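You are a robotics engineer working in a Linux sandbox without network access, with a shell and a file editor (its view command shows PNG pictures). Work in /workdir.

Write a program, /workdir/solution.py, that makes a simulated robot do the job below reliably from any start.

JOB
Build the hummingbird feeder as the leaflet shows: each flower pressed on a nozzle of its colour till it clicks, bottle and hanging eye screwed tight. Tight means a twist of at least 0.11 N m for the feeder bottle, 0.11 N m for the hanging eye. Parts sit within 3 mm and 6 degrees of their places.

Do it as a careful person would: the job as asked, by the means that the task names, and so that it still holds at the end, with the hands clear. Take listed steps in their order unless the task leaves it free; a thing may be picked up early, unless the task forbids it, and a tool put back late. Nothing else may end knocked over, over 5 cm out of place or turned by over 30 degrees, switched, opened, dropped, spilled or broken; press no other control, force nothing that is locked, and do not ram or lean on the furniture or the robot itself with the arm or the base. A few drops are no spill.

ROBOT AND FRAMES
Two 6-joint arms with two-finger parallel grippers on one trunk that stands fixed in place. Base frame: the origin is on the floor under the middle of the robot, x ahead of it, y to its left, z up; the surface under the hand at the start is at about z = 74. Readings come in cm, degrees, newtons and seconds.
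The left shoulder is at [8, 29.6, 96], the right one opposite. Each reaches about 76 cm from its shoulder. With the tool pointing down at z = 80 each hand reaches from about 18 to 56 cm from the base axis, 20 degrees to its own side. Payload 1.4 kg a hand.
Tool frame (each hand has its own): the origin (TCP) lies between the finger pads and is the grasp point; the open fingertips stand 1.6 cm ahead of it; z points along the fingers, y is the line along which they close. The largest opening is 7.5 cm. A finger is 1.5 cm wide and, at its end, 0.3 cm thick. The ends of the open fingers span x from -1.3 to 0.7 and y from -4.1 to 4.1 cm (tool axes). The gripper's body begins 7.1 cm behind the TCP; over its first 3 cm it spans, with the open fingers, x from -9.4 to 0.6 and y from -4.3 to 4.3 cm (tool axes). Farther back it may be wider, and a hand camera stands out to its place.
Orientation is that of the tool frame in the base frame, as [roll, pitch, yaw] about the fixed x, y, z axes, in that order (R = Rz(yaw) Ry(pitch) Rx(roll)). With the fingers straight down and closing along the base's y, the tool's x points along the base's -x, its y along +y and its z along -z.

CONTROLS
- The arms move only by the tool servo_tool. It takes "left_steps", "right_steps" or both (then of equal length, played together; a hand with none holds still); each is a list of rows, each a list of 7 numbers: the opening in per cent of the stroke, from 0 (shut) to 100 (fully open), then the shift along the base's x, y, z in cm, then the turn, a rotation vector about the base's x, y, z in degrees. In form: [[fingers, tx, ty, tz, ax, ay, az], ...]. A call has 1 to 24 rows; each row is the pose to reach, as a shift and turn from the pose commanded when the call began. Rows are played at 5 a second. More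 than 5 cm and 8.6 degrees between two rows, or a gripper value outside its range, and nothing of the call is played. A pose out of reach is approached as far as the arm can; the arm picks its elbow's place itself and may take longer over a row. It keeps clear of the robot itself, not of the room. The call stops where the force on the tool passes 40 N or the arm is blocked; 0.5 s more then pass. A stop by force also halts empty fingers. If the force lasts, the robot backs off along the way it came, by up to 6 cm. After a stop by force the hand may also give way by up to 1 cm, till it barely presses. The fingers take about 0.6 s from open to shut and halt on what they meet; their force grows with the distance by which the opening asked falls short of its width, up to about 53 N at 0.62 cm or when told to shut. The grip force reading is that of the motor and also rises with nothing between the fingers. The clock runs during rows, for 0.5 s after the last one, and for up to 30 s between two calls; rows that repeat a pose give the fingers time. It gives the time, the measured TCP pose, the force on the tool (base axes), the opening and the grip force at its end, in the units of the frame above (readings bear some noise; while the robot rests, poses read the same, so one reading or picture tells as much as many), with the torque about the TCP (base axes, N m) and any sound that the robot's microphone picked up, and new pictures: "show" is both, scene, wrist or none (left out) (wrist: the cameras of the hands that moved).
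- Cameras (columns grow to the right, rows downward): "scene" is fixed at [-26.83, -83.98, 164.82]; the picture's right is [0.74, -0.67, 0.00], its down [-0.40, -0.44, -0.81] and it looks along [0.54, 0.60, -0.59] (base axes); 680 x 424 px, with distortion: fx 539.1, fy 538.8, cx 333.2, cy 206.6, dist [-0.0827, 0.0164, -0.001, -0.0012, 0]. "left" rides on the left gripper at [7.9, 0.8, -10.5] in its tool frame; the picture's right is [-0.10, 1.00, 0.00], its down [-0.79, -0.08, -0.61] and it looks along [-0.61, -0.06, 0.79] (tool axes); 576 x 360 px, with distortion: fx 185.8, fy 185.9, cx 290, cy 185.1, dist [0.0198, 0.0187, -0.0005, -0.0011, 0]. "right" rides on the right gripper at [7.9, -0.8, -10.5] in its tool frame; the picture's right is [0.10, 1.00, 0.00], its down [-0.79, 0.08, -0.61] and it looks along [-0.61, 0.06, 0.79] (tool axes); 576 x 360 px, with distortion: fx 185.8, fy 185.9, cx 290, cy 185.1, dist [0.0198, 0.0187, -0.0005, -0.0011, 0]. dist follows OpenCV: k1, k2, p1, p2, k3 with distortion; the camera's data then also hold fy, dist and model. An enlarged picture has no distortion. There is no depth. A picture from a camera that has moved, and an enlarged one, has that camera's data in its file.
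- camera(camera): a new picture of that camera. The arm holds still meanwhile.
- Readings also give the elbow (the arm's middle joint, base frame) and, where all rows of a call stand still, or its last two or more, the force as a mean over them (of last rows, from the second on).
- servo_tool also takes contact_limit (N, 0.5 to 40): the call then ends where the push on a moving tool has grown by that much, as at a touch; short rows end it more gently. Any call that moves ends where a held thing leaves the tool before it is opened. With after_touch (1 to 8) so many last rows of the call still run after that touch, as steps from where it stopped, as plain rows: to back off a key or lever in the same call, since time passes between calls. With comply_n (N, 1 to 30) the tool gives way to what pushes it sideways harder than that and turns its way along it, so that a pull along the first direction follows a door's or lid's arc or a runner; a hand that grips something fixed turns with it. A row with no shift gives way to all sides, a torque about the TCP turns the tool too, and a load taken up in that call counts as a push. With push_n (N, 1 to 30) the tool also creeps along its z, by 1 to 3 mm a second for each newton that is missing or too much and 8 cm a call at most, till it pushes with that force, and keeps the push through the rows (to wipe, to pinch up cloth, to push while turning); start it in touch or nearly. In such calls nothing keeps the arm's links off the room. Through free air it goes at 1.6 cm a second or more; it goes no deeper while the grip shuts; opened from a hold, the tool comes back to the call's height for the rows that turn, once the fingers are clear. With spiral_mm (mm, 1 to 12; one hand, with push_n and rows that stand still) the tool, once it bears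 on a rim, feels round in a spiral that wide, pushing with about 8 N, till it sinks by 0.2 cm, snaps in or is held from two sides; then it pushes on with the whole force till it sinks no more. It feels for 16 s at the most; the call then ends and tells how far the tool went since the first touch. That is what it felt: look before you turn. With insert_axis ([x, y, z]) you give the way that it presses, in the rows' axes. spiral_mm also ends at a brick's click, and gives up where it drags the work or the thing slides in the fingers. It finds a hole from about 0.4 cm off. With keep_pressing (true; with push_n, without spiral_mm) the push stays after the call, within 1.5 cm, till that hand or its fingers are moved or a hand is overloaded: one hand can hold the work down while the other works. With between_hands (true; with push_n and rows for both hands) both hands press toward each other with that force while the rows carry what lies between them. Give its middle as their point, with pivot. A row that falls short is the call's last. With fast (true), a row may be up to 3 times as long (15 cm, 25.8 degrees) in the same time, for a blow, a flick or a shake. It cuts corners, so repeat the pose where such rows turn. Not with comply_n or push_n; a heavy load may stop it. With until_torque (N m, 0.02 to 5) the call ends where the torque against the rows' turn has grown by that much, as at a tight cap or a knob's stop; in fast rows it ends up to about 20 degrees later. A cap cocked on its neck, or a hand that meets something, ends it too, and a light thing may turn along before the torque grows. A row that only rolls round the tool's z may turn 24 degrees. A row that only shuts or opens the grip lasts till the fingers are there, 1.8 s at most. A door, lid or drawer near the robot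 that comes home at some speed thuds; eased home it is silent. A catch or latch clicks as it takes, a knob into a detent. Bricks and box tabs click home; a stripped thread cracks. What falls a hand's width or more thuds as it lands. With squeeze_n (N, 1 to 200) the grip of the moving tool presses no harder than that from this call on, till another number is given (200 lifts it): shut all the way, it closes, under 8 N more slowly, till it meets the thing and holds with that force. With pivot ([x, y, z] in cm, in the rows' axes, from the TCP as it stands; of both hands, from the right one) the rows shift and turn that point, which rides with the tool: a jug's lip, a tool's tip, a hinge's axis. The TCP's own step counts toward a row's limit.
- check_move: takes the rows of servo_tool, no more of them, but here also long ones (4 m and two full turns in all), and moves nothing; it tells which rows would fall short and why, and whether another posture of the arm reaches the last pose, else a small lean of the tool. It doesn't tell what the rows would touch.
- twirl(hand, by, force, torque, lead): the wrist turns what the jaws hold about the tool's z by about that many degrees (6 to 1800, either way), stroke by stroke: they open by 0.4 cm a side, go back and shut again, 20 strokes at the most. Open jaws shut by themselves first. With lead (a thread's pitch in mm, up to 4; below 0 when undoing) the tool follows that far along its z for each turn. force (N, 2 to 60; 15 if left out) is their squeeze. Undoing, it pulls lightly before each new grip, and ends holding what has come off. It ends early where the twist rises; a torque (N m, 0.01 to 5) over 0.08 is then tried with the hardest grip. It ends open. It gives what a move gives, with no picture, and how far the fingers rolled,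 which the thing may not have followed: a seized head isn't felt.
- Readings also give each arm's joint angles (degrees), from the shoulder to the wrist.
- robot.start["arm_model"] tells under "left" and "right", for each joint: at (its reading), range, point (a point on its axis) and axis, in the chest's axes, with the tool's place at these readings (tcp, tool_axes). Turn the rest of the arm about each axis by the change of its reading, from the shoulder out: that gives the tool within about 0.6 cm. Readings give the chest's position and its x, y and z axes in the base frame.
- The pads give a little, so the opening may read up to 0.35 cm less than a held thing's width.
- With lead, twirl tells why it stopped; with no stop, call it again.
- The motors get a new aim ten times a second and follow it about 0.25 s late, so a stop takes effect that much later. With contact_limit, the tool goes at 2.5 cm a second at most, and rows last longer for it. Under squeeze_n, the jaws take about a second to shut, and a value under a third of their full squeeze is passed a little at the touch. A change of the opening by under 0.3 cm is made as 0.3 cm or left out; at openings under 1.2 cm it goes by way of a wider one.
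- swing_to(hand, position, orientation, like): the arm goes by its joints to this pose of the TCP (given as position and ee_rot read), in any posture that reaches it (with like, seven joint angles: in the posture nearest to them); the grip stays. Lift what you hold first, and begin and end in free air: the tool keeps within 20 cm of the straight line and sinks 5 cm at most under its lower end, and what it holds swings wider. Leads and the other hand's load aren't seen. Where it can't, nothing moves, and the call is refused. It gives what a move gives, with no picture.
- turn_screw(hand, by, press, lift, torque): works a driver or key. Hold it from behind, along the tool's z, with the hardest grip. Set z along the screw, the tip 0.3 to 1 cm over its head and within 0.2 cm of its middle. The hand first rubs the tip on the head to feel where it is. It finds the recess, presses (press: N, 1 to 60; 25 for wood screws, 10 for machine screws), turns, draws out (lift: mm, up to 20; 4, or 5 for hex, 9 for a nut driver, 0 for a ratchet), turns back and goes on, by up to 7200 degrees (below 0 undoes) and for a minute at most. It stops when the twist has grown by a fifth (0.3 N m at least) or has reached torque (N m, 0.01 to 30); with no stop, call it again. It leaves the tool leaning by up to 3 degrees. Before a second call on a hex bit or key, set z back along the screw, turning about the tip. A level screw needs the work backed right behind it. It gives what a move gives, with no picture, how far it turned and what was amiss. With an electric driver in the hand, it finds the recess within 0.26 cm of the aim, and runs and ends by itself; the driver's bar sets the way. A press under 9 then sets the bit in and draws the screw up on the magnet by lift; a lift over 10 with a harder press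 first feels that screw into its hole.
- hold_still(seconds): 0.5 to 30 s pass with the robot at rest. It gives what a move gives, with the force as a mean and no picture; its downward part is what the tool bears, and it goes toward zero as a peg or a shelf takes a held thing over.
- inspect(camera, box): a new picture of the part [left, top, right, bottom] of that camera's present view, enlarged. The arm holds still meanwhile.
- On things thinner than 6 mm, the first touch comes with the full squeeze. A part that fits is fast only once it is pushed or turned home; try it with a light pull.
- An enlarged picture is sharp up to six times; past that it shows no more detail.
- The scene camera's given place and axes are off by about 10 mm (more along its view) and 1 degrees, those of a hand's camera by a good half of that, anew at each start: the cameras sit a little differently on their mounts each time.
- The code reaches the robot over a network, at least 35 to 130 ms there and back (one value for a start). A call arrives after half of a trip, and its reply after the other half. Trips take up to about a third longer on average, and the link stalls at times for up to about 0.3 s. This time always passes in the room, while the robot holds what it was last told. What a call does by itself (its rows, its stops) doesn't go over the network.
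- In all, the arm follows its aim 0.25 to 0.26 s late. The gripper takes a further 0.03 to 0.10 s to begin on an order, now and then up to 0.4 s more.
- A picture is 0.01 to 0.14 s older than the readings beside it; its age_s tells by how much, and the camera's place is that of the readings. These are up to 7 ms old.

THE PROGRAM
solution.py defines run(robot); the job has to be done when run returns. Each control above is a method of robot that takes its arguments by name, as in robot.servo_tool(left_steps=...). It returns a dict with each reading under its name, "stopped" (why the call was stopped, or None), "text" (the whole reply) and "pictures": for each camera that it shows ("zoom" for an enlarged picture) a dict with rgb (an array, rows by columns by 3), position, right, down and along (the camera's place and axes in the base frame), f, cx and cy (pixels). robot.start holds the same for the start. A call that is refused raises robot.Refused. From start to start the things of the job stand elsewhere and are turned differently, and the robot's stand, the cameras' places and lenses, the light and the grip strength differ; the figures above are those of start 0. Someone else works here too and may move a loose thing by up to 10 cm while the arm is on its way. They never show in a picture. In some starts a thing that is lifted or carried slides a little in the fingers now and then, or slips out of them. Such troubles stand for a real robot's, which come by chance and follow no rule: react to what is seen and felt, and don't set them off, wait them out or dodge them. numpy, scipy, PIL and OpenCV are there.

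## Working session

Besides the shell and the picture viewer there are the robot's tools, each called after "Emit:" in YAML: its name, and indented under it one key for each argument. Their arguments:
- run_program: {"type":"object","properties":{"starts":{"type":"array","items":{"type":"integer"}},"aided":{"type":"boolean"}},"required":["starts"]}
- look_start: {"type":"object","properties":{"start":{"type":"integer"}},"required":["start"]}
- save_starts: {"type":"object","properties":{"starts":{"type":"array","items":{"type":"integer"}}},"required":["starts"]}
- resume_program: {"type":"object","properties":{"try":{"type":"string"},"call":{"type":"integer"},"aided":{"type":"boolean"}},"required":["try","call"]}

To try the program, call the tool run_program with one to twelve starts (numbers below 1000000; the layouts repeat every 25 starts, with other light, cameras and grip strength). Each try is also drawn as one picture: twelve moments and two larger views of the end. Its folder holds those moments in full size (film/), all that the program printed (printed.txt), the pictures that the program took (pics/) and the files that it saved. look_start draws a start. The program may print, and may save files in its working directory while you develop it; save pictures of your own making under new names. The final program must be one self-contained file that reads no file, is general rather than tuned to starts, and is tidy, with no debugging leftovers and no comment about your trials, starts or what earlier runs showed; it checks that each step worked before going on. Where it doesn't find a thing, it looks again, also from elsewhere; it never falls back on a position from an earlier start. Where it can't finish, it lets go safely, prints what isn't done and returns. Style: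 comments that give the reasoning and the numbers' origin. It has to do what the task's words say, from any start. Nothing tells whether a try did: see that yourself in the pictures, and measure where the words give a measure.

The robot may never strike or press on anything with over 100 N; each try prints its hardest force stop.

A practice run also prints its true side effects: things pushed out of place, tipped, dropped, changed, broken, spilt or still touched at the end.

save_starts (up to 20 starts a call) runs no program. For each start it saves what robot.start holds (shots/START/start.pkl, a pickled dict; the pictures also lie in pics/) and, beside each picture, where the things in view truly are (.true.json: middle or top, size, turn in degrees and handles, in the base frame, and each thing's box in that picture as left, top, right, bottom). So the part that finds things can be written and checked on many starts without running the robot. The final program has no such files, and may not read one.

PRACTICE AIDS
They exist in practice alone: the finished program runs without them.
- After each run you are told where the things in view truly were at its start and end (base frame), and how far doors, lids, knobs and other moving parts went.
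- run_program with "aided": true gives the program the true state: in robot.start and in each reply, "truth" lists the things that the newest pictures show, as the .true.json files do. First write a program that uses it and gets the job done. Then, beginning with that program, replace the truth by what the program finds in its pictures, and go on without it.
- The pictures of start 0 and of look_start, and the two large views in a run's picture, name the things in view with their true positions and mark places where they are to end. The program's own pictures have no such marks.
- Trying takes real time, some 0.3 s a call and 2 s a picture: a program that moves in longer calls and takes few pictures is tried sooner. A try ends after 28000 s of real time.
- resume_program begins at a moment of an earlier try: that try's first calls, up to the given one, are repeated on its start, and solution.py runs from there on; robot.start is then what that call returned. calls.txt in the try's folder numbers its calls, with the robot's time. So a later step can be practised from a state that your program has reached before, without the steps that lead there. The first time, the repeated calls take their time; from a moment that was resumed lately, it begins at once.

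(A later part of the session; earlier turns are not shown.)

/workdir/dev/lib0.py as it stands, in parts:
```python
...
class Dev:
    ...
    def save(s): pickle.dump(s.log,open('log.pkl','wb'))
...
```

Emit:
run_program:
  starts: [24,600,601,602,603,604,605,606,607,608,609,610]

```text
start 24: the program ran to its end; ended at 1369 s after 855 calls; force stops 0; side effects: none; picture: runs/064_start24/film.png
truly, at the start (base frame, cm): feeder basin middle [43.8, -9.9, 76.7], turned 88.0 degrees; feeder cover middle [72.2, 4.5, 74.9], turned -9.0 degrees; rain hood middle [68.4, -35.5, 75.7], turned 37.0 degrees; ant cup middle [42.6, -26.6, 75.0], turned -46.0 degrees; yellow feeder flower middle [40.9, 16.3, 75.0], turned -133.0 degrees; white feeder flower middle [56.7, -3.2, 75.0], turned -156.0 degrees; yellow feeder flower middle [53.6, 10.8, 75.0], turned -60.0 degrees; white feeder flower middle [70.5, 20.5, 75.0], turned 115.0 degrees; yellow feeder flower middle [48.3, 32.1, 75.0], turned -168.0 degrees; white feeder flower middle [42.5, 28.6, 75.0], turned 50.0 degrees; feeder bottle middle [65.3, -17.2, 76.8], turned -166.0 degrees; hanging eye middle [71.2, -8.0, 74.9], turned -163.0 degrees; table football ball middle [53.6, -50.7, 76.3], turned 76.0 degrees; small wooden dish middle [53.8, -51.1, 75.4], turned -92.0 degrees
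truly, at the end (base frame, cm): feeder basin middle [31.0, -8.4, 76.7], turned 28.0 degrees; feeder cover middle [30.9, -8.4, 77.5], turned -117.0 degrees; rain hood middle [30.9, -8.3, 90.5], turned -163.0 degrees; ant cup middle [30.9, -8.4, 93.2], turned 113.0 degrees; yellow feeder flower middle [35.8, -8.1, 78.0], turned 94.0 degrees; white feeder flower middle [33.6, -12.5, 78.0], turned 157.0 degrees; yellow feeder flower middle [28.8, -12.8, 78.0], turned -116.0 degrees; white feeder flower middle [26.1, -8.7, 78.0], turned -27.0 degrees; yellow feeder flower middle [28.3, -4.3, 78.0], turned 155.0 degrees; white feeder flower middle [33.1, -4.0, 78.0], turned -109.0 degrees; feeder bottle middle [31.0, -8.4, 86.7], turned 70.0 degrees; hanging eye middle [31.0, -8.4, 96.2], turned 118.0 degrees
yellow flower 3: the yellow flower is not where it was
The bottle is tight, at 0.25 N m.
hanging eye: the fingers closed to 0.0 cm on the hanging eye
hanging eye: the hanging eye is not where it was
hanging eye: the hanging eye is not where it was
hanging eye: the hanging eye is not where it was
The hanging eye is tight, at 0.22 N m.
The feeder is built.

start 600: the program ran to its end; ended at 1130 s after 732 calls; force stops 0; side effects: none; picture: runs/064_start600/film.png
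truly, at the start (base frame, cm): feeder basin middle [38.7, 4.9, 76.7], turned 156.0 degrees; feeder cover middle [63.2, 15.6, 74.9], turned -13.0 degrees; rain hood middle [45.3, -20.0, 75.7], turned -130.0 degrees; ant cup middle [36.1, -39.9, 75.0], turned -93.0 degrees; yellow feeder flower middle [45.0, 56.8, 75.0], turned -57.0 degrees; white feeder flower middle [45.2, 45.6, 75.0], turned -168.0 degrees; yellow feeder flower middle [38.5, 47.5, 75.0], turned 39.0 degrees; white feeder flower middle [44.2, 38.9, 75.0], turned -29.0 degrees; yellow feeder flower middle [58.6, 44.0, 75.0], turned 159.0 degrees; white feeder flower middle [76.9, 33.6, 75.0], turned -88.0 degrees; feeder bottle middle [64.3, -22.4, 76.8], turned 136.0 degrees; hanging eye middle [59.1, -10.8, 74.9], turned -77.0 degrees; table football ball middle [64.2, -39.2, 76.3], turned 98.0 degrees; small wooden dish middle [64.6, -39.4, 75.4], turned -71.0 degrees
truly, at the end (base frame, cm): feeder basin middle [29.5, -7.4, 76.7], turned 68.0 degrees; feeder cover middle [29.5, -7.4, 77.5], turned -150.0 degrees; rain hood middle [29.5, -7.5, 90.5], turned -51.0 degrees; ant cup middle [29.5, -7.5, 93.2], turned 63.0 degrees; yellow feeder flower middle [25.3, -9.9, 78.0], turned 136.0 degrees; white feeder flower middle [25.3, -5.0, 78.0], turned 3.0 degrees; yellow feeder flower middle [33.8, -9.9, 78.0], turned -173.0 degrees; white feeder flower middle [33.8, -5.0, 78.0], turned 145.0 degrees; yellow feeder flower middle [29.5, -2.5, 78.0], turned -73.0 degrees; white feeder flower middle [29.5, -12.3, 78.0], turned 125.0 degrees; feeder bottle middle [29.5, -7.4, 86.7], turned -141.0 degrees; hanging eye middle [29.5, -7.4, 96.2], turned -62.0 degrees
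yellow flower 2: the yellow flower is not where it was
The bottle is tight, at 0.19 N m.
The hanging eye is tight, at 0.22 N m.
The feeder is built.

start 601: the program ran to its end; ended at 1144 s after 697 calls; force stops 0; side effects: none; picture: runs/064_start601/film.png
truly, at the start (base frame, cm): feeder basin middle [62.2, -7.7, 76.7], turned -106.0 degrees; feeder cover middle [63.9, 15.2, 74.9], turned 158.0 degrees; rain hood middle [61.2, -27.7, 75.7], turned -99.0 degrees; ant cup middle [45.8, -34.8, 75.0], turned -55.0 degrees; yellow feeder flower middle [35.8, 11.2, 75.0], turned -41.0 degrees; white feeder flower middle [50.1, 17.3, 75.0], turned -37.0 degrees; yellow feeder flower middle [52.2, 8.3, 75.0], turned 4.0 degrees; white feeder flower middle [55.3, 32.7, 75.0], turned -81.0 degrees; yellow feeder flower middle [62.5, 35.7, 75.0], turned 91.0 degrees; white feeder flower middle [53.9, 42.4, 75.0], turned 50.0 degrees; feeder bottle middle [37.6, -3.7, 76.8], turned -157.0 degrees; hanging eye middle [45.3, -15.1, 74.9], turned 149.0 degrees
truly, at the end (base frame, cm): feeder basin middle [30.7, -8.0, 76.7], turned -84.0 degrees; feeder cover middle [30.7, -8.0, 77.5], turned 112.0 degrees; rain hood middle [30.7, -8.0, 90.5], turned 110.0 degrees; ant cup middle [30.7, -8.0, 93.2], turned -140.0 degrees; yellow feeder flower middle [28.9, -3.5, 78.0], turned -62.0 degrees; white feeder flower middle [33.7, -4.1, 78.0], turned -103.0 degrees; yellow feeder flower middle [35.6, -8.7, 78.0], turned 170.0 degrees; white feeder flower middle [32.6, -12.5, 78.0], turned -112.0 degrees; yellow feeder flower middle [27.7, -11.9, 78.0], turned 102.0 degrees; white feeder flower middle [25.9, -7.3, 78.0], turned 60.0 degrees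; feeder bottle middle [30.7, -8.0, 86.7], turned 141.0 degrees; hanging eye middle [30.7, -8.0, 96.2], turned -72.0 degrees
The bottle is tight, at 0.20 N m.
The hanging eye is tight, at 0.23 N m.
The feeder is built.

start 602: the program ran to its end; ended at 1272 s after 800 calls; force stops 0; side effects: none; picture: runs/064_start602/film.png
truly, at the start (base frame, cm): feeder basin middle [43.0, -6.8, 76.7], turned 4.0 degrees; feeder cover middle [41.7, 10.9, 74.9], turned 177.0 degrees; rain hood middle [74.2, -31.1, 75.7], turned 179.0 degrees; ant cup middle [38.2, -21.2, 75.0], turned -99.0 degrees; yellow feeder flower middle [50.8, 22.6, 75.0], turned 18.0 degrees; white feeder flower middle [68.2, 5.8, 75.0], turned -26.0 degrees; yellow feeder flower middle [54.4, 28.5, 75.0], turned -79.0 degrees; white feeder flower middle [73.0, 27.0, 75.0], turned 163.0 degrees; yellow feeder flower middle [75.5, 4.5, 75.0], turned -94.0 degrees; white feeder flower middle [42.0, 30.0, 75.0], turned -72.0 degrees; feeder bottle middle [55.7, -24.4, 76.8], turned -29.0 degrees; hanging eye middle [58.9, -5.2, 74.9], turned 68.0 degrees
truly, at the end (base frame, cm): feeder basin middle [29.5, -8.9, 76.7], turned -74.0 degrees; feeder cover middle [29.5, -8.8, 77.5], turned 33.0 degrees; rain hood middle [29.5, -8.9, 90.5], turned -35.0 degrees; ant cup middle [29.4, -8.9, 93.2], turned 30.0 degrees; yellow feeder flower middle [25.2, -6.6, 78.0], turned 118.0 degrees; white feeder flower middle [25.4, -11.5, 78.0], turned -4.0 degrees; yellow feeder flower middle [29.8, -13.7, 78.0], turned -133.0 degrees; white feeder flower middle [33.9, -11.1, 78.0], turned 108.0 degrees; feeder bottle middle [29.5, -8.9, 86.7], turned -37.0 degrees; hanging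 eye middle [29.5, -8.9, 96.2], turned 120.0 degrees
The bottle is tight, at 0.17 N m.
hood: the hood has left the right hand
The hanging eye is tight, at 0.22 N m.
The feeder is built.

start 603: the program ran to its end; ended at 1110 s after 671 calls; force stops 0; side effects: none; picture: runs/064_start603/film.png
truly, at the start (base frame, cm): feeder basin middle [61.8, -6.8, 76.7], turned 103.0 degrees; feeder cover middle [25.2, 13.7, 74.9], turned 97.0 degrees; rain hood middle [58.2, -29.1, 75.7], turned 145.0 degrees; ant cup middle [45.5, -15.5, 75.0], turned -95.0 degrees; yellow feeder flower middle [55.3, 17.5, 75.0], turned 125.0 degrees; white feeder flower middle [49.1, 18.7, 75.0], turned 147.0 degrees; yellow feeder flower middle [35.0, 26.9, 75.0], turned 122.0 degrees; white feeder flower middle [48.7, 29.5, 75.0], turned 0.0 degrees; yellow feeder flower middle [62.1, 24.2, 75.0], turned -54.0 degrees; white feeder flower middle [63.5, 31.5, 75.0], turned -48.0 degrees; feeder bottle middle [39.1, 1.2, 76.8], turned 7.0 degrees; hanging eye middle [43.4, -23.2, 74.9], turned 13.0 degrees
truly, at the end (base frame, cm): feeder basin middle [28.9, -9.4, 76.7], turned 92.0 degrees; feeder cover middle [28.8, -9.4, 77.5], turned 67.0 degrees; rain hood middle [28.8, -9.3, 90.5], turned 101.0 degrees; ant cup middle [28.8, -9.4, 93.2], turned 99.0 degrees; yellow feeder flower middle [24.0, -10.0, 78.0], turned 118.0 degrees; white feeder flower middle [33.7, -8.7, 78.0], turned 149.0 degrees; yellow feeder flower middle [30.7, -4.8, 78.0], turned 57.0 degrees; white feeder flower middle [25.8, -5.5, 78.0], turned -77.0 degrees; yellow feeder flower middle [31.8, -13.3, 78.0], turned -118.0 degrees; white feeder flower middle [26.9,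 -13.9, 78.0], turned -6.0 degrees; feeder bottle middle [28.9, -9.4, 86.7], turned -66.0 degrees; hanging eye middle [28.9, -9.4, 96.2], turned -65.0 degrees
The bottle is tight, at 0.21 N m.
The hanging eye is tight, at 0.23 N m.
The feeder is built.

start 604: the program ran to its end; ended at 1087 s after 688 calls; force stops 0; side effects: none; picture: runs/064_start604/film.png
truly, at the start (base frame, cm): feeder basin middle [51.1, -4.9, 76.7], turned -92.0 degrees; feeder cover middle [45.2, 17.5, 74.9], turned -79.0 degrees; rain hood middle [53.6, -23.8, 75.7], turned 177.0 degrees; ant cup middle [30.3, -45.2, 75.0], turned 130.0 degrees; yellow feeder flower middle [38.7, 4.5, 75.0], turned 105.0 degrees; white feeder flower middle [54.0, 43.7, 75.0], turned -56.0 degrees; yellow feeder flower middle [68.9, 37.1, 75.0], turned 170.0 degrees; white feeder flower middle [63.4, 7.7, 75.0], turned -9.0 degrees; yellow feeder flower middle [56.6, 26.1, 75.0], turned -1.0 degrees; white feeder flower middle [62.2, 13.0, 75.0], turned 3.0 degrees; feeder bottle middle [30.0, -3.3, 76.8], turned -94.0 degrees; hanging eye middle [44.1, -45.9, 74.9], turned 167.0 degrees
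truly, at the end (base frame, cm): feeder basin middle [31.0, -7.5, 76.7], turned -160.0 degrees; feeder cover middle [31.0, -7.6, 77.5], turned -127.0 degrees; rain hood middle [31.1, -7.5, 90.5], turned 33.0 degrees; ant cup middle [31.0, -7.5, 93.2], turned 91.0 degrees; yellow feeder flower middle [29.1, -3.1, 78.0], turned 101.0 degrees; white feeder flower middle [32.9, -12.1, 78.0], turned -103.0 degrees; yellow feeder flower middle [35.8, -8.2, 78.0], turned 145.0 degrees; white feeder flower middle [33.9, -3.7, 78.0], turned 18.0 degrees; yellow feeder flower middle [28.0, -11.5, 78.0], turned 171.0 degrees; white feeder flower middle [26.1, -7.0, 78.0], turned -1.0 degrees; feeder bottle middle [31.0, -7.5, 86.7], turned -36.0 degrees; hanging eye middle [31.0, -7.5, 96.2], turned -67.0 degrees
The bottle is tight, at 0.22 N m.
The hanging eye is tight, at 0.22 N m.
The feeder is built.

start 605: the program ran to its end; ended at 1069 s after 680 calls; force stops 0; side effects: none; picture: runs/064_start605/film.png
truly, at the start (base frame, cm): feeder basin middle [61.2, -4.2, 76.7], turned 86.0 degrees; feeder cover middle [53.9, 34.1, 74.9], turned 80.0 degrees; rain hood middle [59.6, -23.8, 75.7], turned -88.0 degrees; ant cup middle [30.5, -40.3, 75.0], turned -118.0 degrees; yellow feeder flower middle [35.4, 11.4, 75.0], turned -21.0 degrees; white feeder flower middle [29.4, 40.2, 75.0], turned -134.0 degrees; yellow feeder flower middle [37.5, 34.5, 75.0], turned 133.0 degrees; white feeder flower middle [49.5, 52.0, 75.0], turned -120.0 degrees; yellow feeder flower middle [48.8, 21.1, 75.0], turned -90.0 degrees; white feeder flower middle [64.3, 17.9, 75.0], turned -41.0 degrees; feeder bottle middle [43.0, 7.3, 76.8], turned 145.0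 degrees; hanging eye middle [45.3, -11.4, 74.9], turned 129.0 degrees; table football ball middle [54.6, -37.1, 76.3], turned 80.0 degrees; small wooden dish middle [54.9, -37.5, 75.4], turned -89.0 degrees
truly, at the end (base frame, cm): feeder basin middle [30.5, -9.5, 76.7], turned 98.0 degrees; feeder cover middle [30.5, -9.5, 77.5], turned 63.0 degrees; rain hood middle [30.5, -9.5, 90.5], turned 117.0 degrees; ant cup middle [30.5, -9.5, 93.2], turned 120.0 degrees; yellow feeder flower middle [33.2, -13.6, 78.0], turned -61.0 degrees; white feeder flower middle [27.8, -5.4, 78.0], turned 145.0 degrees; yellow feeder flower middle [32.7, -5.1, 78.0], turned 23.0 degrees; white feeder flower middle [28.3, -13.9, 78.0], turned 139.0 degrees; yellow feeder flower middle [25.6, -9.8, 78.0], turned -150.0 degrees; white feeder flower middle [35.4, -9.2, 78.0], turned -71.0 degrees; feeder bottle middle [30.5, -9.5, 86.7], turned -76.0 degrees; hanging eye middle [30.5, -9.5, 96.2], turned -65.0 degrees
bottle: the bottle is not where it was
The bottle is tight, at 0.21 N m.
The hanging eye is tight, at 0.21 N m.
The feeder is built.

start 606: the program ran to its end; ended at 1072 s after 646 calls; force stops 0; side effects: none; picture: runs/064_start606/film.png
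truly, at the start (base frame, cm): feeder basin middle [44.9, -8.2, 76.7], turned 62.0 degrees; feeder cover middle [60.9, 18.3, 74.9], turned 101.0 degrees; rain hood middle [61.2, -33.7, 75.7], turned -153.0 degrees; ant cup middle [48.8, -40.1, 75.0], turned 78.0 degrees; yellow feeder flower middle [66.7, 30.2, 75.0], turned 81.0 degrees; white feeder flower middle [49.5, 31.7, 75.0], turned 103.0 degrees; yellow feeder flower middle [49.4, 15.8, 75.0], turned 14.0 degrees; white feeder flower middle [30.6, 37.4, 75.0], turned 125.0 degrees; yellow feeder flower middle [47.5, 24.7, 75.0], turned 106.0 degrees; white feeder flower middle [56.4, 47.7, 75.0], turned -52.0 degrees; feeder bottle middle [39.7, -38.9, 76.8], turned -16.0 degrees; hanging eye middle [45.1, -23.8, 74.9], turned 4.0 degrees
truly, at the end (base frame, cm): feeder basin middle [31.3, -9.8, 76.7], turned 60.0 degrees; feeder cover middle [31.3, -9.7, 77.5], turned 45.0 degrees; rain hood middle [31.4, -9.8, 90.5], turned 70.0 degrees; ant cup middle [31.4, -9.8, 93.2], turned -103.0 degrees; yellow feeder flower middle [32.6, -14.5, 78.0], turned -7.0 degrees; white feeder flower middle [27.9, -13.2, 78.0], turned 16.0 degrees; yellow feeder flower middle [26.6, -8.5, 78.0], turned -59.0 degrees; white feeder flower middle [30.1, -5.0, 78.0], turned 4.0 degrees; yellow feeder flower middle [34.8, -6.3, 78.0], turned -6.0 degrees; white feeder flower middle [36.1, -11.0, 78.0], turned -159.0 degrees; feeder bottle middle [31.3, -9.8, 86.7], turned -3.0 degrees; hanging eye middle [31.3, -9.8, 96.2], turned -68.0 degrees
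The bottle is tight, at 0.23 N m.
The hanging eye is tight, at 0.21 N m.
The feeder is built.

start 607: the program ran to its end; ended at 1203 s after 739 calls; force stops 0; side effects: none; picture: runs/064_start607/film.png
truly, at the start (base frame, cm): feeder basin middle [46.3, -11.7, 76.7], turned 175.0 degrees; feeder cover middle [39.0, 10.6, 74.9], turned -145.0 degrees; rain hood middle [68.1, -31.3, 75.7], turned 6.0 degrees; ant cup middle [52.1, -49.5, 75.0], turned 6.0 degrees; yellow feeder flower middle [58.2, 17.6, 75.0], turned 16.0 degrees; white feeder flower middle [53.0, 4.3, 75.0], turned -59.0 degrees; yellow feeder flower middle [66.0, -3.7, 75.0], turned 115.0 degrees; white feeder flower middle [50.4, 25.5, 75.0], turned 174.0 degrees; yellow feeder flower middle [71.7, 1.5, 75.0], turned 171.0 degrees; white feeder flower middle [49.1, 33.1, 75.0], turned -163.0 degrees; feeder bottle middle [45.6, -37.8, 76.8], turned -160.0 degrees; hanging eye middle [65.6, -20.0, 74.9], turned -110.0 degrees
truly, at the end (base frame, cm): feeder basin middle [30.0, -7.2, 76.7], turned 113.0 degrees; feeder cover middle [29.9, -7.2, 77.5], turned 90.0 degrees; rain hood middle [30.0, -7.2, 90.5], turned 133.0 degrees; ant cup middle [29.9, -7.2, 93.2], turned 73.0 degrees; yellow feeder flower middle [30.0, -2.3, 78.0], turned 47.0 degrees; white feeder flower middle [25.7, -4.8, 78.0], turned 164.0 degrees; yellow feeder flower middle [34.2, -9.7, 78.0], turned 109.0 degrees; white feeder flower middle [29.9, -12.1, 78.0], turned 52.0 degrees; yellow feeder flower middle [25.7, -9.7, 78.0], turned 42.0 degrees; white feeder flower middle [34.2, -4.8, 78.0], turned 51.0 degrees; feeder bottle middle [30.0, -7.2, 86.7], turned -138.0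 degrees; hanging eye middle [30.0, -7.2, 96.2], turned -72.0 degrees
The bottle is tight, at 0.20 N m.
The hanging eye is tight, at 0.23 N m.
The feeder is built.

start 608: the program ran to its end; ended at 1122 s after 651 calls; force stops 0; side effects: none; picture: runs/064_start608/film.png
truly, at the start (base frame, cm): feeder basin middle [60.8, -3.9, 76.7], turned -176.0 degrees; feeder cover middle [54.4, 16.6, 74.9], turned 69.0 degrees; rain hood middle [58.7, -23.7, 75.7], turned -90.0 degrees; ant cup middle [29.8, -33.6, 75.0], turned 44.0 degrees; yellow feeder flower middle [68.9, 8.9, 75.0], turned -8.0 degrees; white feeder flower middle [32.4, 31.2, 75.0], turned 135.0 degrees; yellow feeder flower middle [23.6, 31.1, 75.0], turned 162.0 degrees; white feeder flower middle [48.1, 47.3, 75.0], turned -146.0 degrees; yellow feeder flower middle [41.8, 5.3, 75.0], turned 110.0 degrees; white feeder flower middle [52.1, 38.1, 75.0], turned 31.0 degrees; feeder bottle middle [41.9, -7.1, 76.8], turned -52.0 degrees; hanging eye middle [39.6, -45.7, 74.9], turned -89.0 degrees; table football ball middle [50.7, -43.8, 76.3], turned 100.0 degrees; small wooden dish middle [51.1, -44.0, 75.4], turned -68.0 degrees
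truly, at the end (base frame, cm): feeder basin middle [30.7, -8.7, 76.7], turned 145.0 degrees; feeder cover middle [30.7, -8.8, 77.5], turned -158.0 degrees; rain hood middle [30.7, -8.7, 90.5], turned 32.0 degrees; ant cup middle [30.7, -8.7, 93.2], turned 106.0 degrees; yellow feeder flower middle [26.2, -10.6, 78.0], turned -128.0 degrees; white feeder flower middle [35.3, -6.9, 78.0], turned 11.0 degrees; yellow feeder flower middle [31.4, -3.9, 78.0], turned 123.0 degrees; white feeder flower middle [30.1, -13.6, 78.0], turned 54.0 degrees; yellow feeder flower middle [34.6, -11.8, 78.0], turned 72.0 degrees; white feeder flower middle [26.8, -5.7, 78.0], turned -179.0 degrees; feeder bottle middle [30.7, -8.7, 86.7], turned -25.0 degrees; hanging eye middle [30.7, -8.7, 96.2], turned -72.0 degrees
The bottle is tight, at 0.19 N m.
The hanging eye is tight, at 0.22 N m.
The feeder is built.

start 609: the program ran to its end; ended at 1273 s after 768 calls; force stops 0; side effects: none; picture: runs/064_start609/film.png
truly, at the start (base frame, cm): feeder basin middle [47.9, -17.1, 76.7], turned -90.0 degrees; feeder cover middle [37.9, 2.7, 74.9], turned -100.0 degrees; rain hood middle [61.1, -41.5, 75.7], turned -99.0 degrees; ant cup middle [32.1, -23.2, 75.0], turned -47.0 degrees; yellow feeder flower middle [43.5, 21.8, 75.0], turned -154.0 degrees; white feeder flower middle [41.2, 32.3, 75.0], turned -60.0 degrees; yellow feeder flower middle [53.2, 7.2, 75.0], turned -143.0 degrees; white feeder flower middle [65.8, 10.7, 75.0], turned -33.0 degrees; yellow feeder flower middle [64.2, -6.6, 75.0], turned 110.0 degrees; white feeder flower middle [59.7, 24.6, 75.0], turned 33.0 degrees; feeder bottle middle [44.2, -30.4, 76.8], turned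 50.0 degrees; hanging eye middle [35.2, -45.2, 74.9], turned -10.0 degrees; table football ball middle [44.5, -46.5, 76.3], turned 80.0 degrees; folded yellow t-shirt middle [42.5, 77.5, 77.1], turned -89.0 degrees; small wooden dish middle [44.8, -46.8, 75.4], turned -89.0 degrees; folded yellow t-shirt middle [43.5, 78.0, 75.0], turned -91.0 degrees
truly, at the end (base frame, cm): feeder basin middle [30.3, -8.9, 76.7], turned -75.0 degrees; feeder cover middle [30.2, -8.9, 77.5], turned -107.0 degrees; rain hood middle [30.3, -9.0, 90.5], turned 124.0 degrees; ant cup middle [30.2, -8.9, 93.2], turned 144.0 degrees; yellow feeder flower middle [26.9, -5.3, 78.0], turned 107.0 degrees; white feeder flower middle [31.7, -4.2, 78.0], turned -153.0 degrees; yellow feeder flower middle [35.0, -7.8, 78.0], turned -24.0 degrees; white feeder flower middle [25.5, -10.0, 78.0], turned -118.0 degrees; yellow feeder flower middle [28.8, -13.6, 78.0], turned 64.0 degrees; white feeder flower middle [33.6, -12.5, 78.0], turned -49.0 degrees; feeder bottle middle [30.3, -8.9, 86.7], turned 111.0 degrees; hanging eye middle [30.3, -8.9, 96.2], turned -68.0 degrees
yellow flower 1: the yellow flower is not where it was
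The bottle is tight, at 0.21 N m.
The hanging eye is tight, at 0.21 N m.
The feeder is built.

start 610: the program ran to its end; ended at 1122 s after 679 calls; force stops 0; side effects: none; picture: runs/064_start610/film.png
truly, at the start (base frame, cm): feeder basin middle [34.2, 1.1, 76.7], turned -49.0 degrees; feeder cover middle [63.6, 5.3, 74.9], turned 80.0 degrees; rain hood middle [63.2, -15.2, 75.7], turned -91.0 degrees; ant cup middle [42.8, -22.2, 75.0], turned -12.0 degrees; yellow feeder flower middle [58.8, 18.0, 75.0], turned -136.0 degrees; white feeder flower middle [32.9, 17.4, 75.0], turned -37.0 degrees; yellow feeder flower middle [56.0, 31.7, 75.0], turned 20.0 degrees; white feeder flower middle [28.5, 37.0, 75.0], turned 98.0 degrees; yellow feeder flower middle [50.8, 41.0, 75.0], turned -179.0 degrees; white feeder flower middle [67.6, 35.3, 75.0], turned 25.0 degrees; feeder bottle middle [38.5, -34.3, 76.8], turned 39.0 degrees; hanging eye middle [51.7, -10.0, 74.9], turned -126.0 degrees; table football ball middle [63.6, -29.8, 76.3], turned 59.0 degrees; small wooden dish middle [63.8, -30.2, 75.4], turned -109.0 degrees
truly, at the end (base frame, cm): feeder basin middle [30.7, -8.5, 76.7], turned -57.0 degrees; feeder cover middle [30.8, -8.5, 77.5], turned 42.0 degrees; rain hood middle [30.7, -8.4, 90.5], turned 107.0 degrees; ant cup middle [30.7, -8.5, 93.2], turned 101.0 degrees; yellow feeder flower middle [26.1, -7.0, 78.0], turned -26.0 degrees; white feeder flower middle [35.5, -10.0, 78.0], turned -51.0 degrees; yellow feeder flower middle [31.9, -13.3, 78.0], turned -30.0 degrees; white feeder flower middle [27.2, -11.8, 78.0], turned -70.0 degrees; feeder bottle middle [30.7, -8.5, 86.7], turned 31.0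 degrees; hanging eye middle [30.7, -8.5, 96.2], turned 118.0 degrees
white flower 1: the white flower is not where it was
The bottle is tight, at 0.16 N m.
The hanging eye is tight, at 0.21 N m.
The feeder is built.
```

```bash
cd /workdir; cmp solution.py dev/final_064.py && echo same; ls runs/064_start24 runs/064_start24/film; cat runs/064_start24/printed.txt; for d in runs/064_*; do echo -n "$(basename $d) "; grep -c -i "thud" $d/calls.txt; done | tr '\n' ' '; head -3 runs/064_start24/calls.txt
```

```text
same
runs/064_start24:
calls.txt
film
film.png
pics
printed.txt
solution.py

runs/064_start24/film:
00_0s.png
01_50s.png
02_98s.png
03_151s.png
04_212s.png
05_327s.png
06_457s.png
07_695s.png
08_815s.png
09_953s.png
10_1175s.png
11_1369s.png
yellow flower 3: the yellow flower is not where it was
The bottle is tight, at 0.25 N m.
hanging eye: the fingers closed to 0.0 cm on the hanging eye
hanging eye: the hanging eye is not where it was
hanging eye: the hanging eye is not where it was
hanging eye: the hanging eye is not where it was
The hanging eye is tight, at 0.22 N m.
The feeder is built.
064_start24 0 064_start600 0 064_start601 0 064_start602 0 064_start603 0 064_start604 0 064_start605 0 064_start606 0 064_start607 0 064_start608 0 064_start609 0 064_start610 0 1 3.8 s servo_tool
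2 8.2 s servo_tool
3 8.3 s inspect
```

View /workdir/runs/064_start602/film.png

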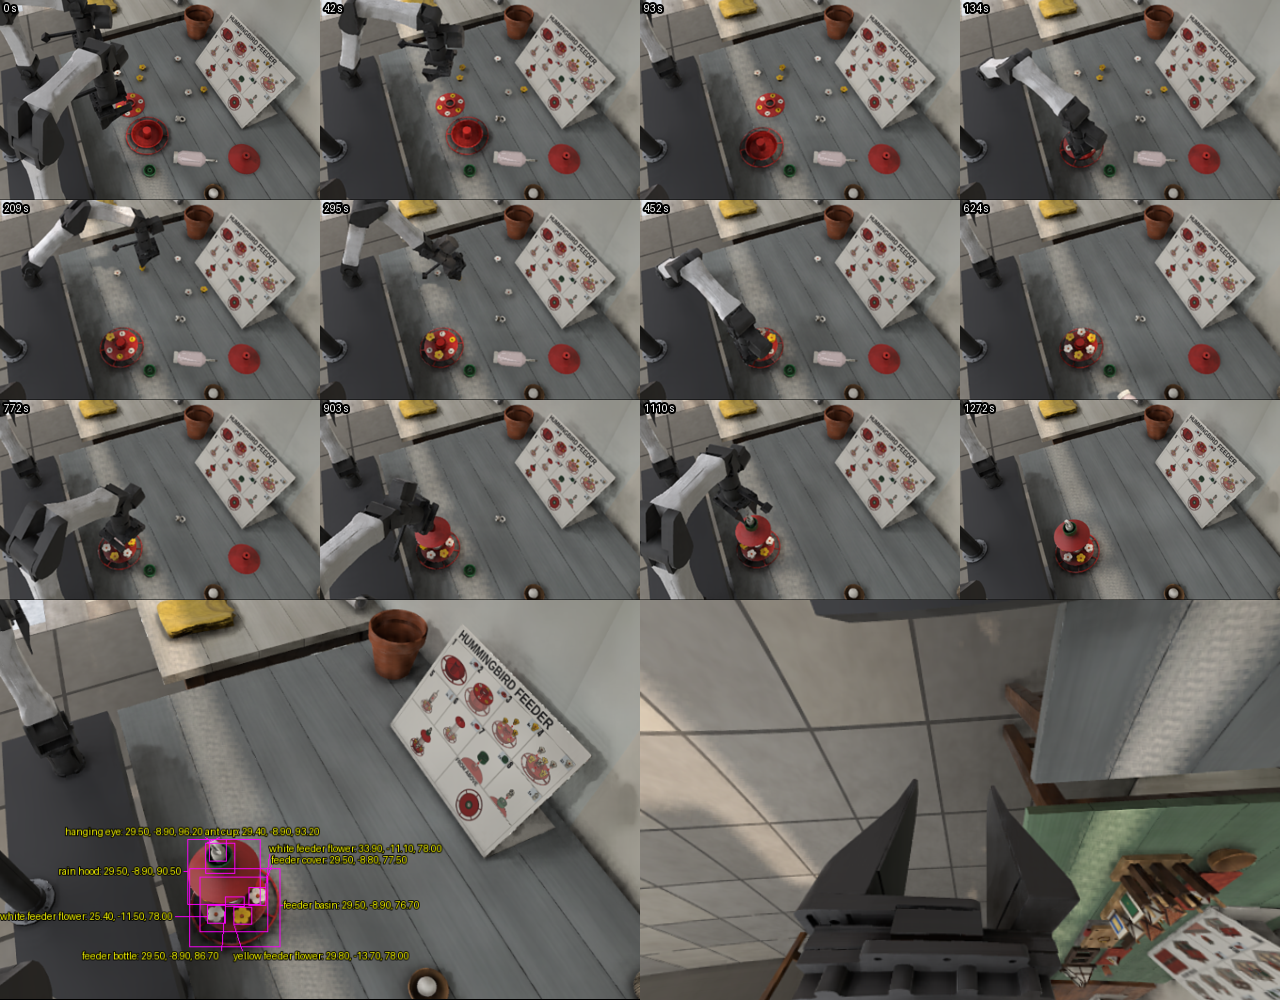

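View /workdir/runs/064_start610/film.png

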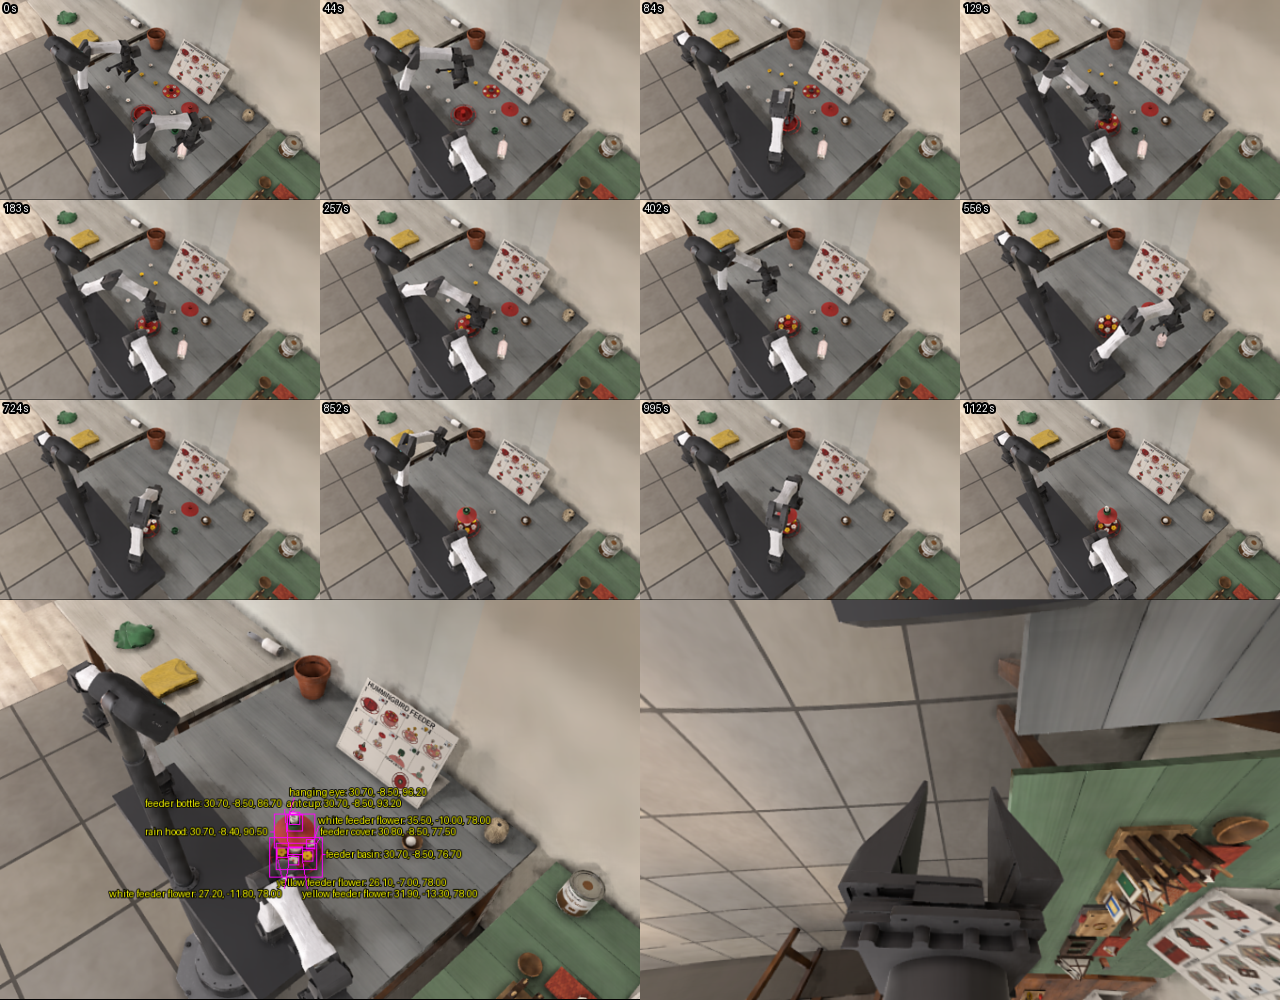

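```bash
cd /workdir; python3 - <<'E'
from PIL import Image,ImageDraw
import glob
def sheet(run,t0,t1,out,cols=5,w=330,maxn=30):
    calls=[(int(l.split()[0]),float(l.split()[1]),l.split()[-1]) for l in open(f'runs/{run}/calls.txt') if l.split()[-1] in('inspect','camera')]
    fs=[f for f in sorted(glob.glob(f'runs/{run}/pics/*.png'),key=lambda f:int(f.split('/')[-1].split('_')[0])) if '/000_' not in f]
    sel=[(c,fs[i-len(calls)]) for i,c in enumerate(calls) if t0<=c[1]<=t1]
    print(run,len(calls),len(fs),len(sel))
    sel=[sel[int(k*len(sel)/min(maxn,len(sel)))] for k in range(min(maxn,len(sel)))]
    h=w*5//8; W=Image.new('RGB',(w*cols,h*((len(sel)+cols-1)//cols)))
    for i,(c,f) in enumerate(sel):
        im=Image.open(f).convert('RGB').resize((w,h),Image.LANCZOS); ImageDraw.Draw(im).text((3,3),f'{c[0]} {c[1]:.0f}s',fill=(255,255,0)); W.paste(im,(w*(i%cols),h*(i//cols)))
    W.save(out)
sheet('064_start24',930,1170,'pics/a.png')
sheet('064_start602',820,960,'pics/b.png',maxn=25)
E
```

```text
064_start24 274 274 62
064_start602 261 261 42
```

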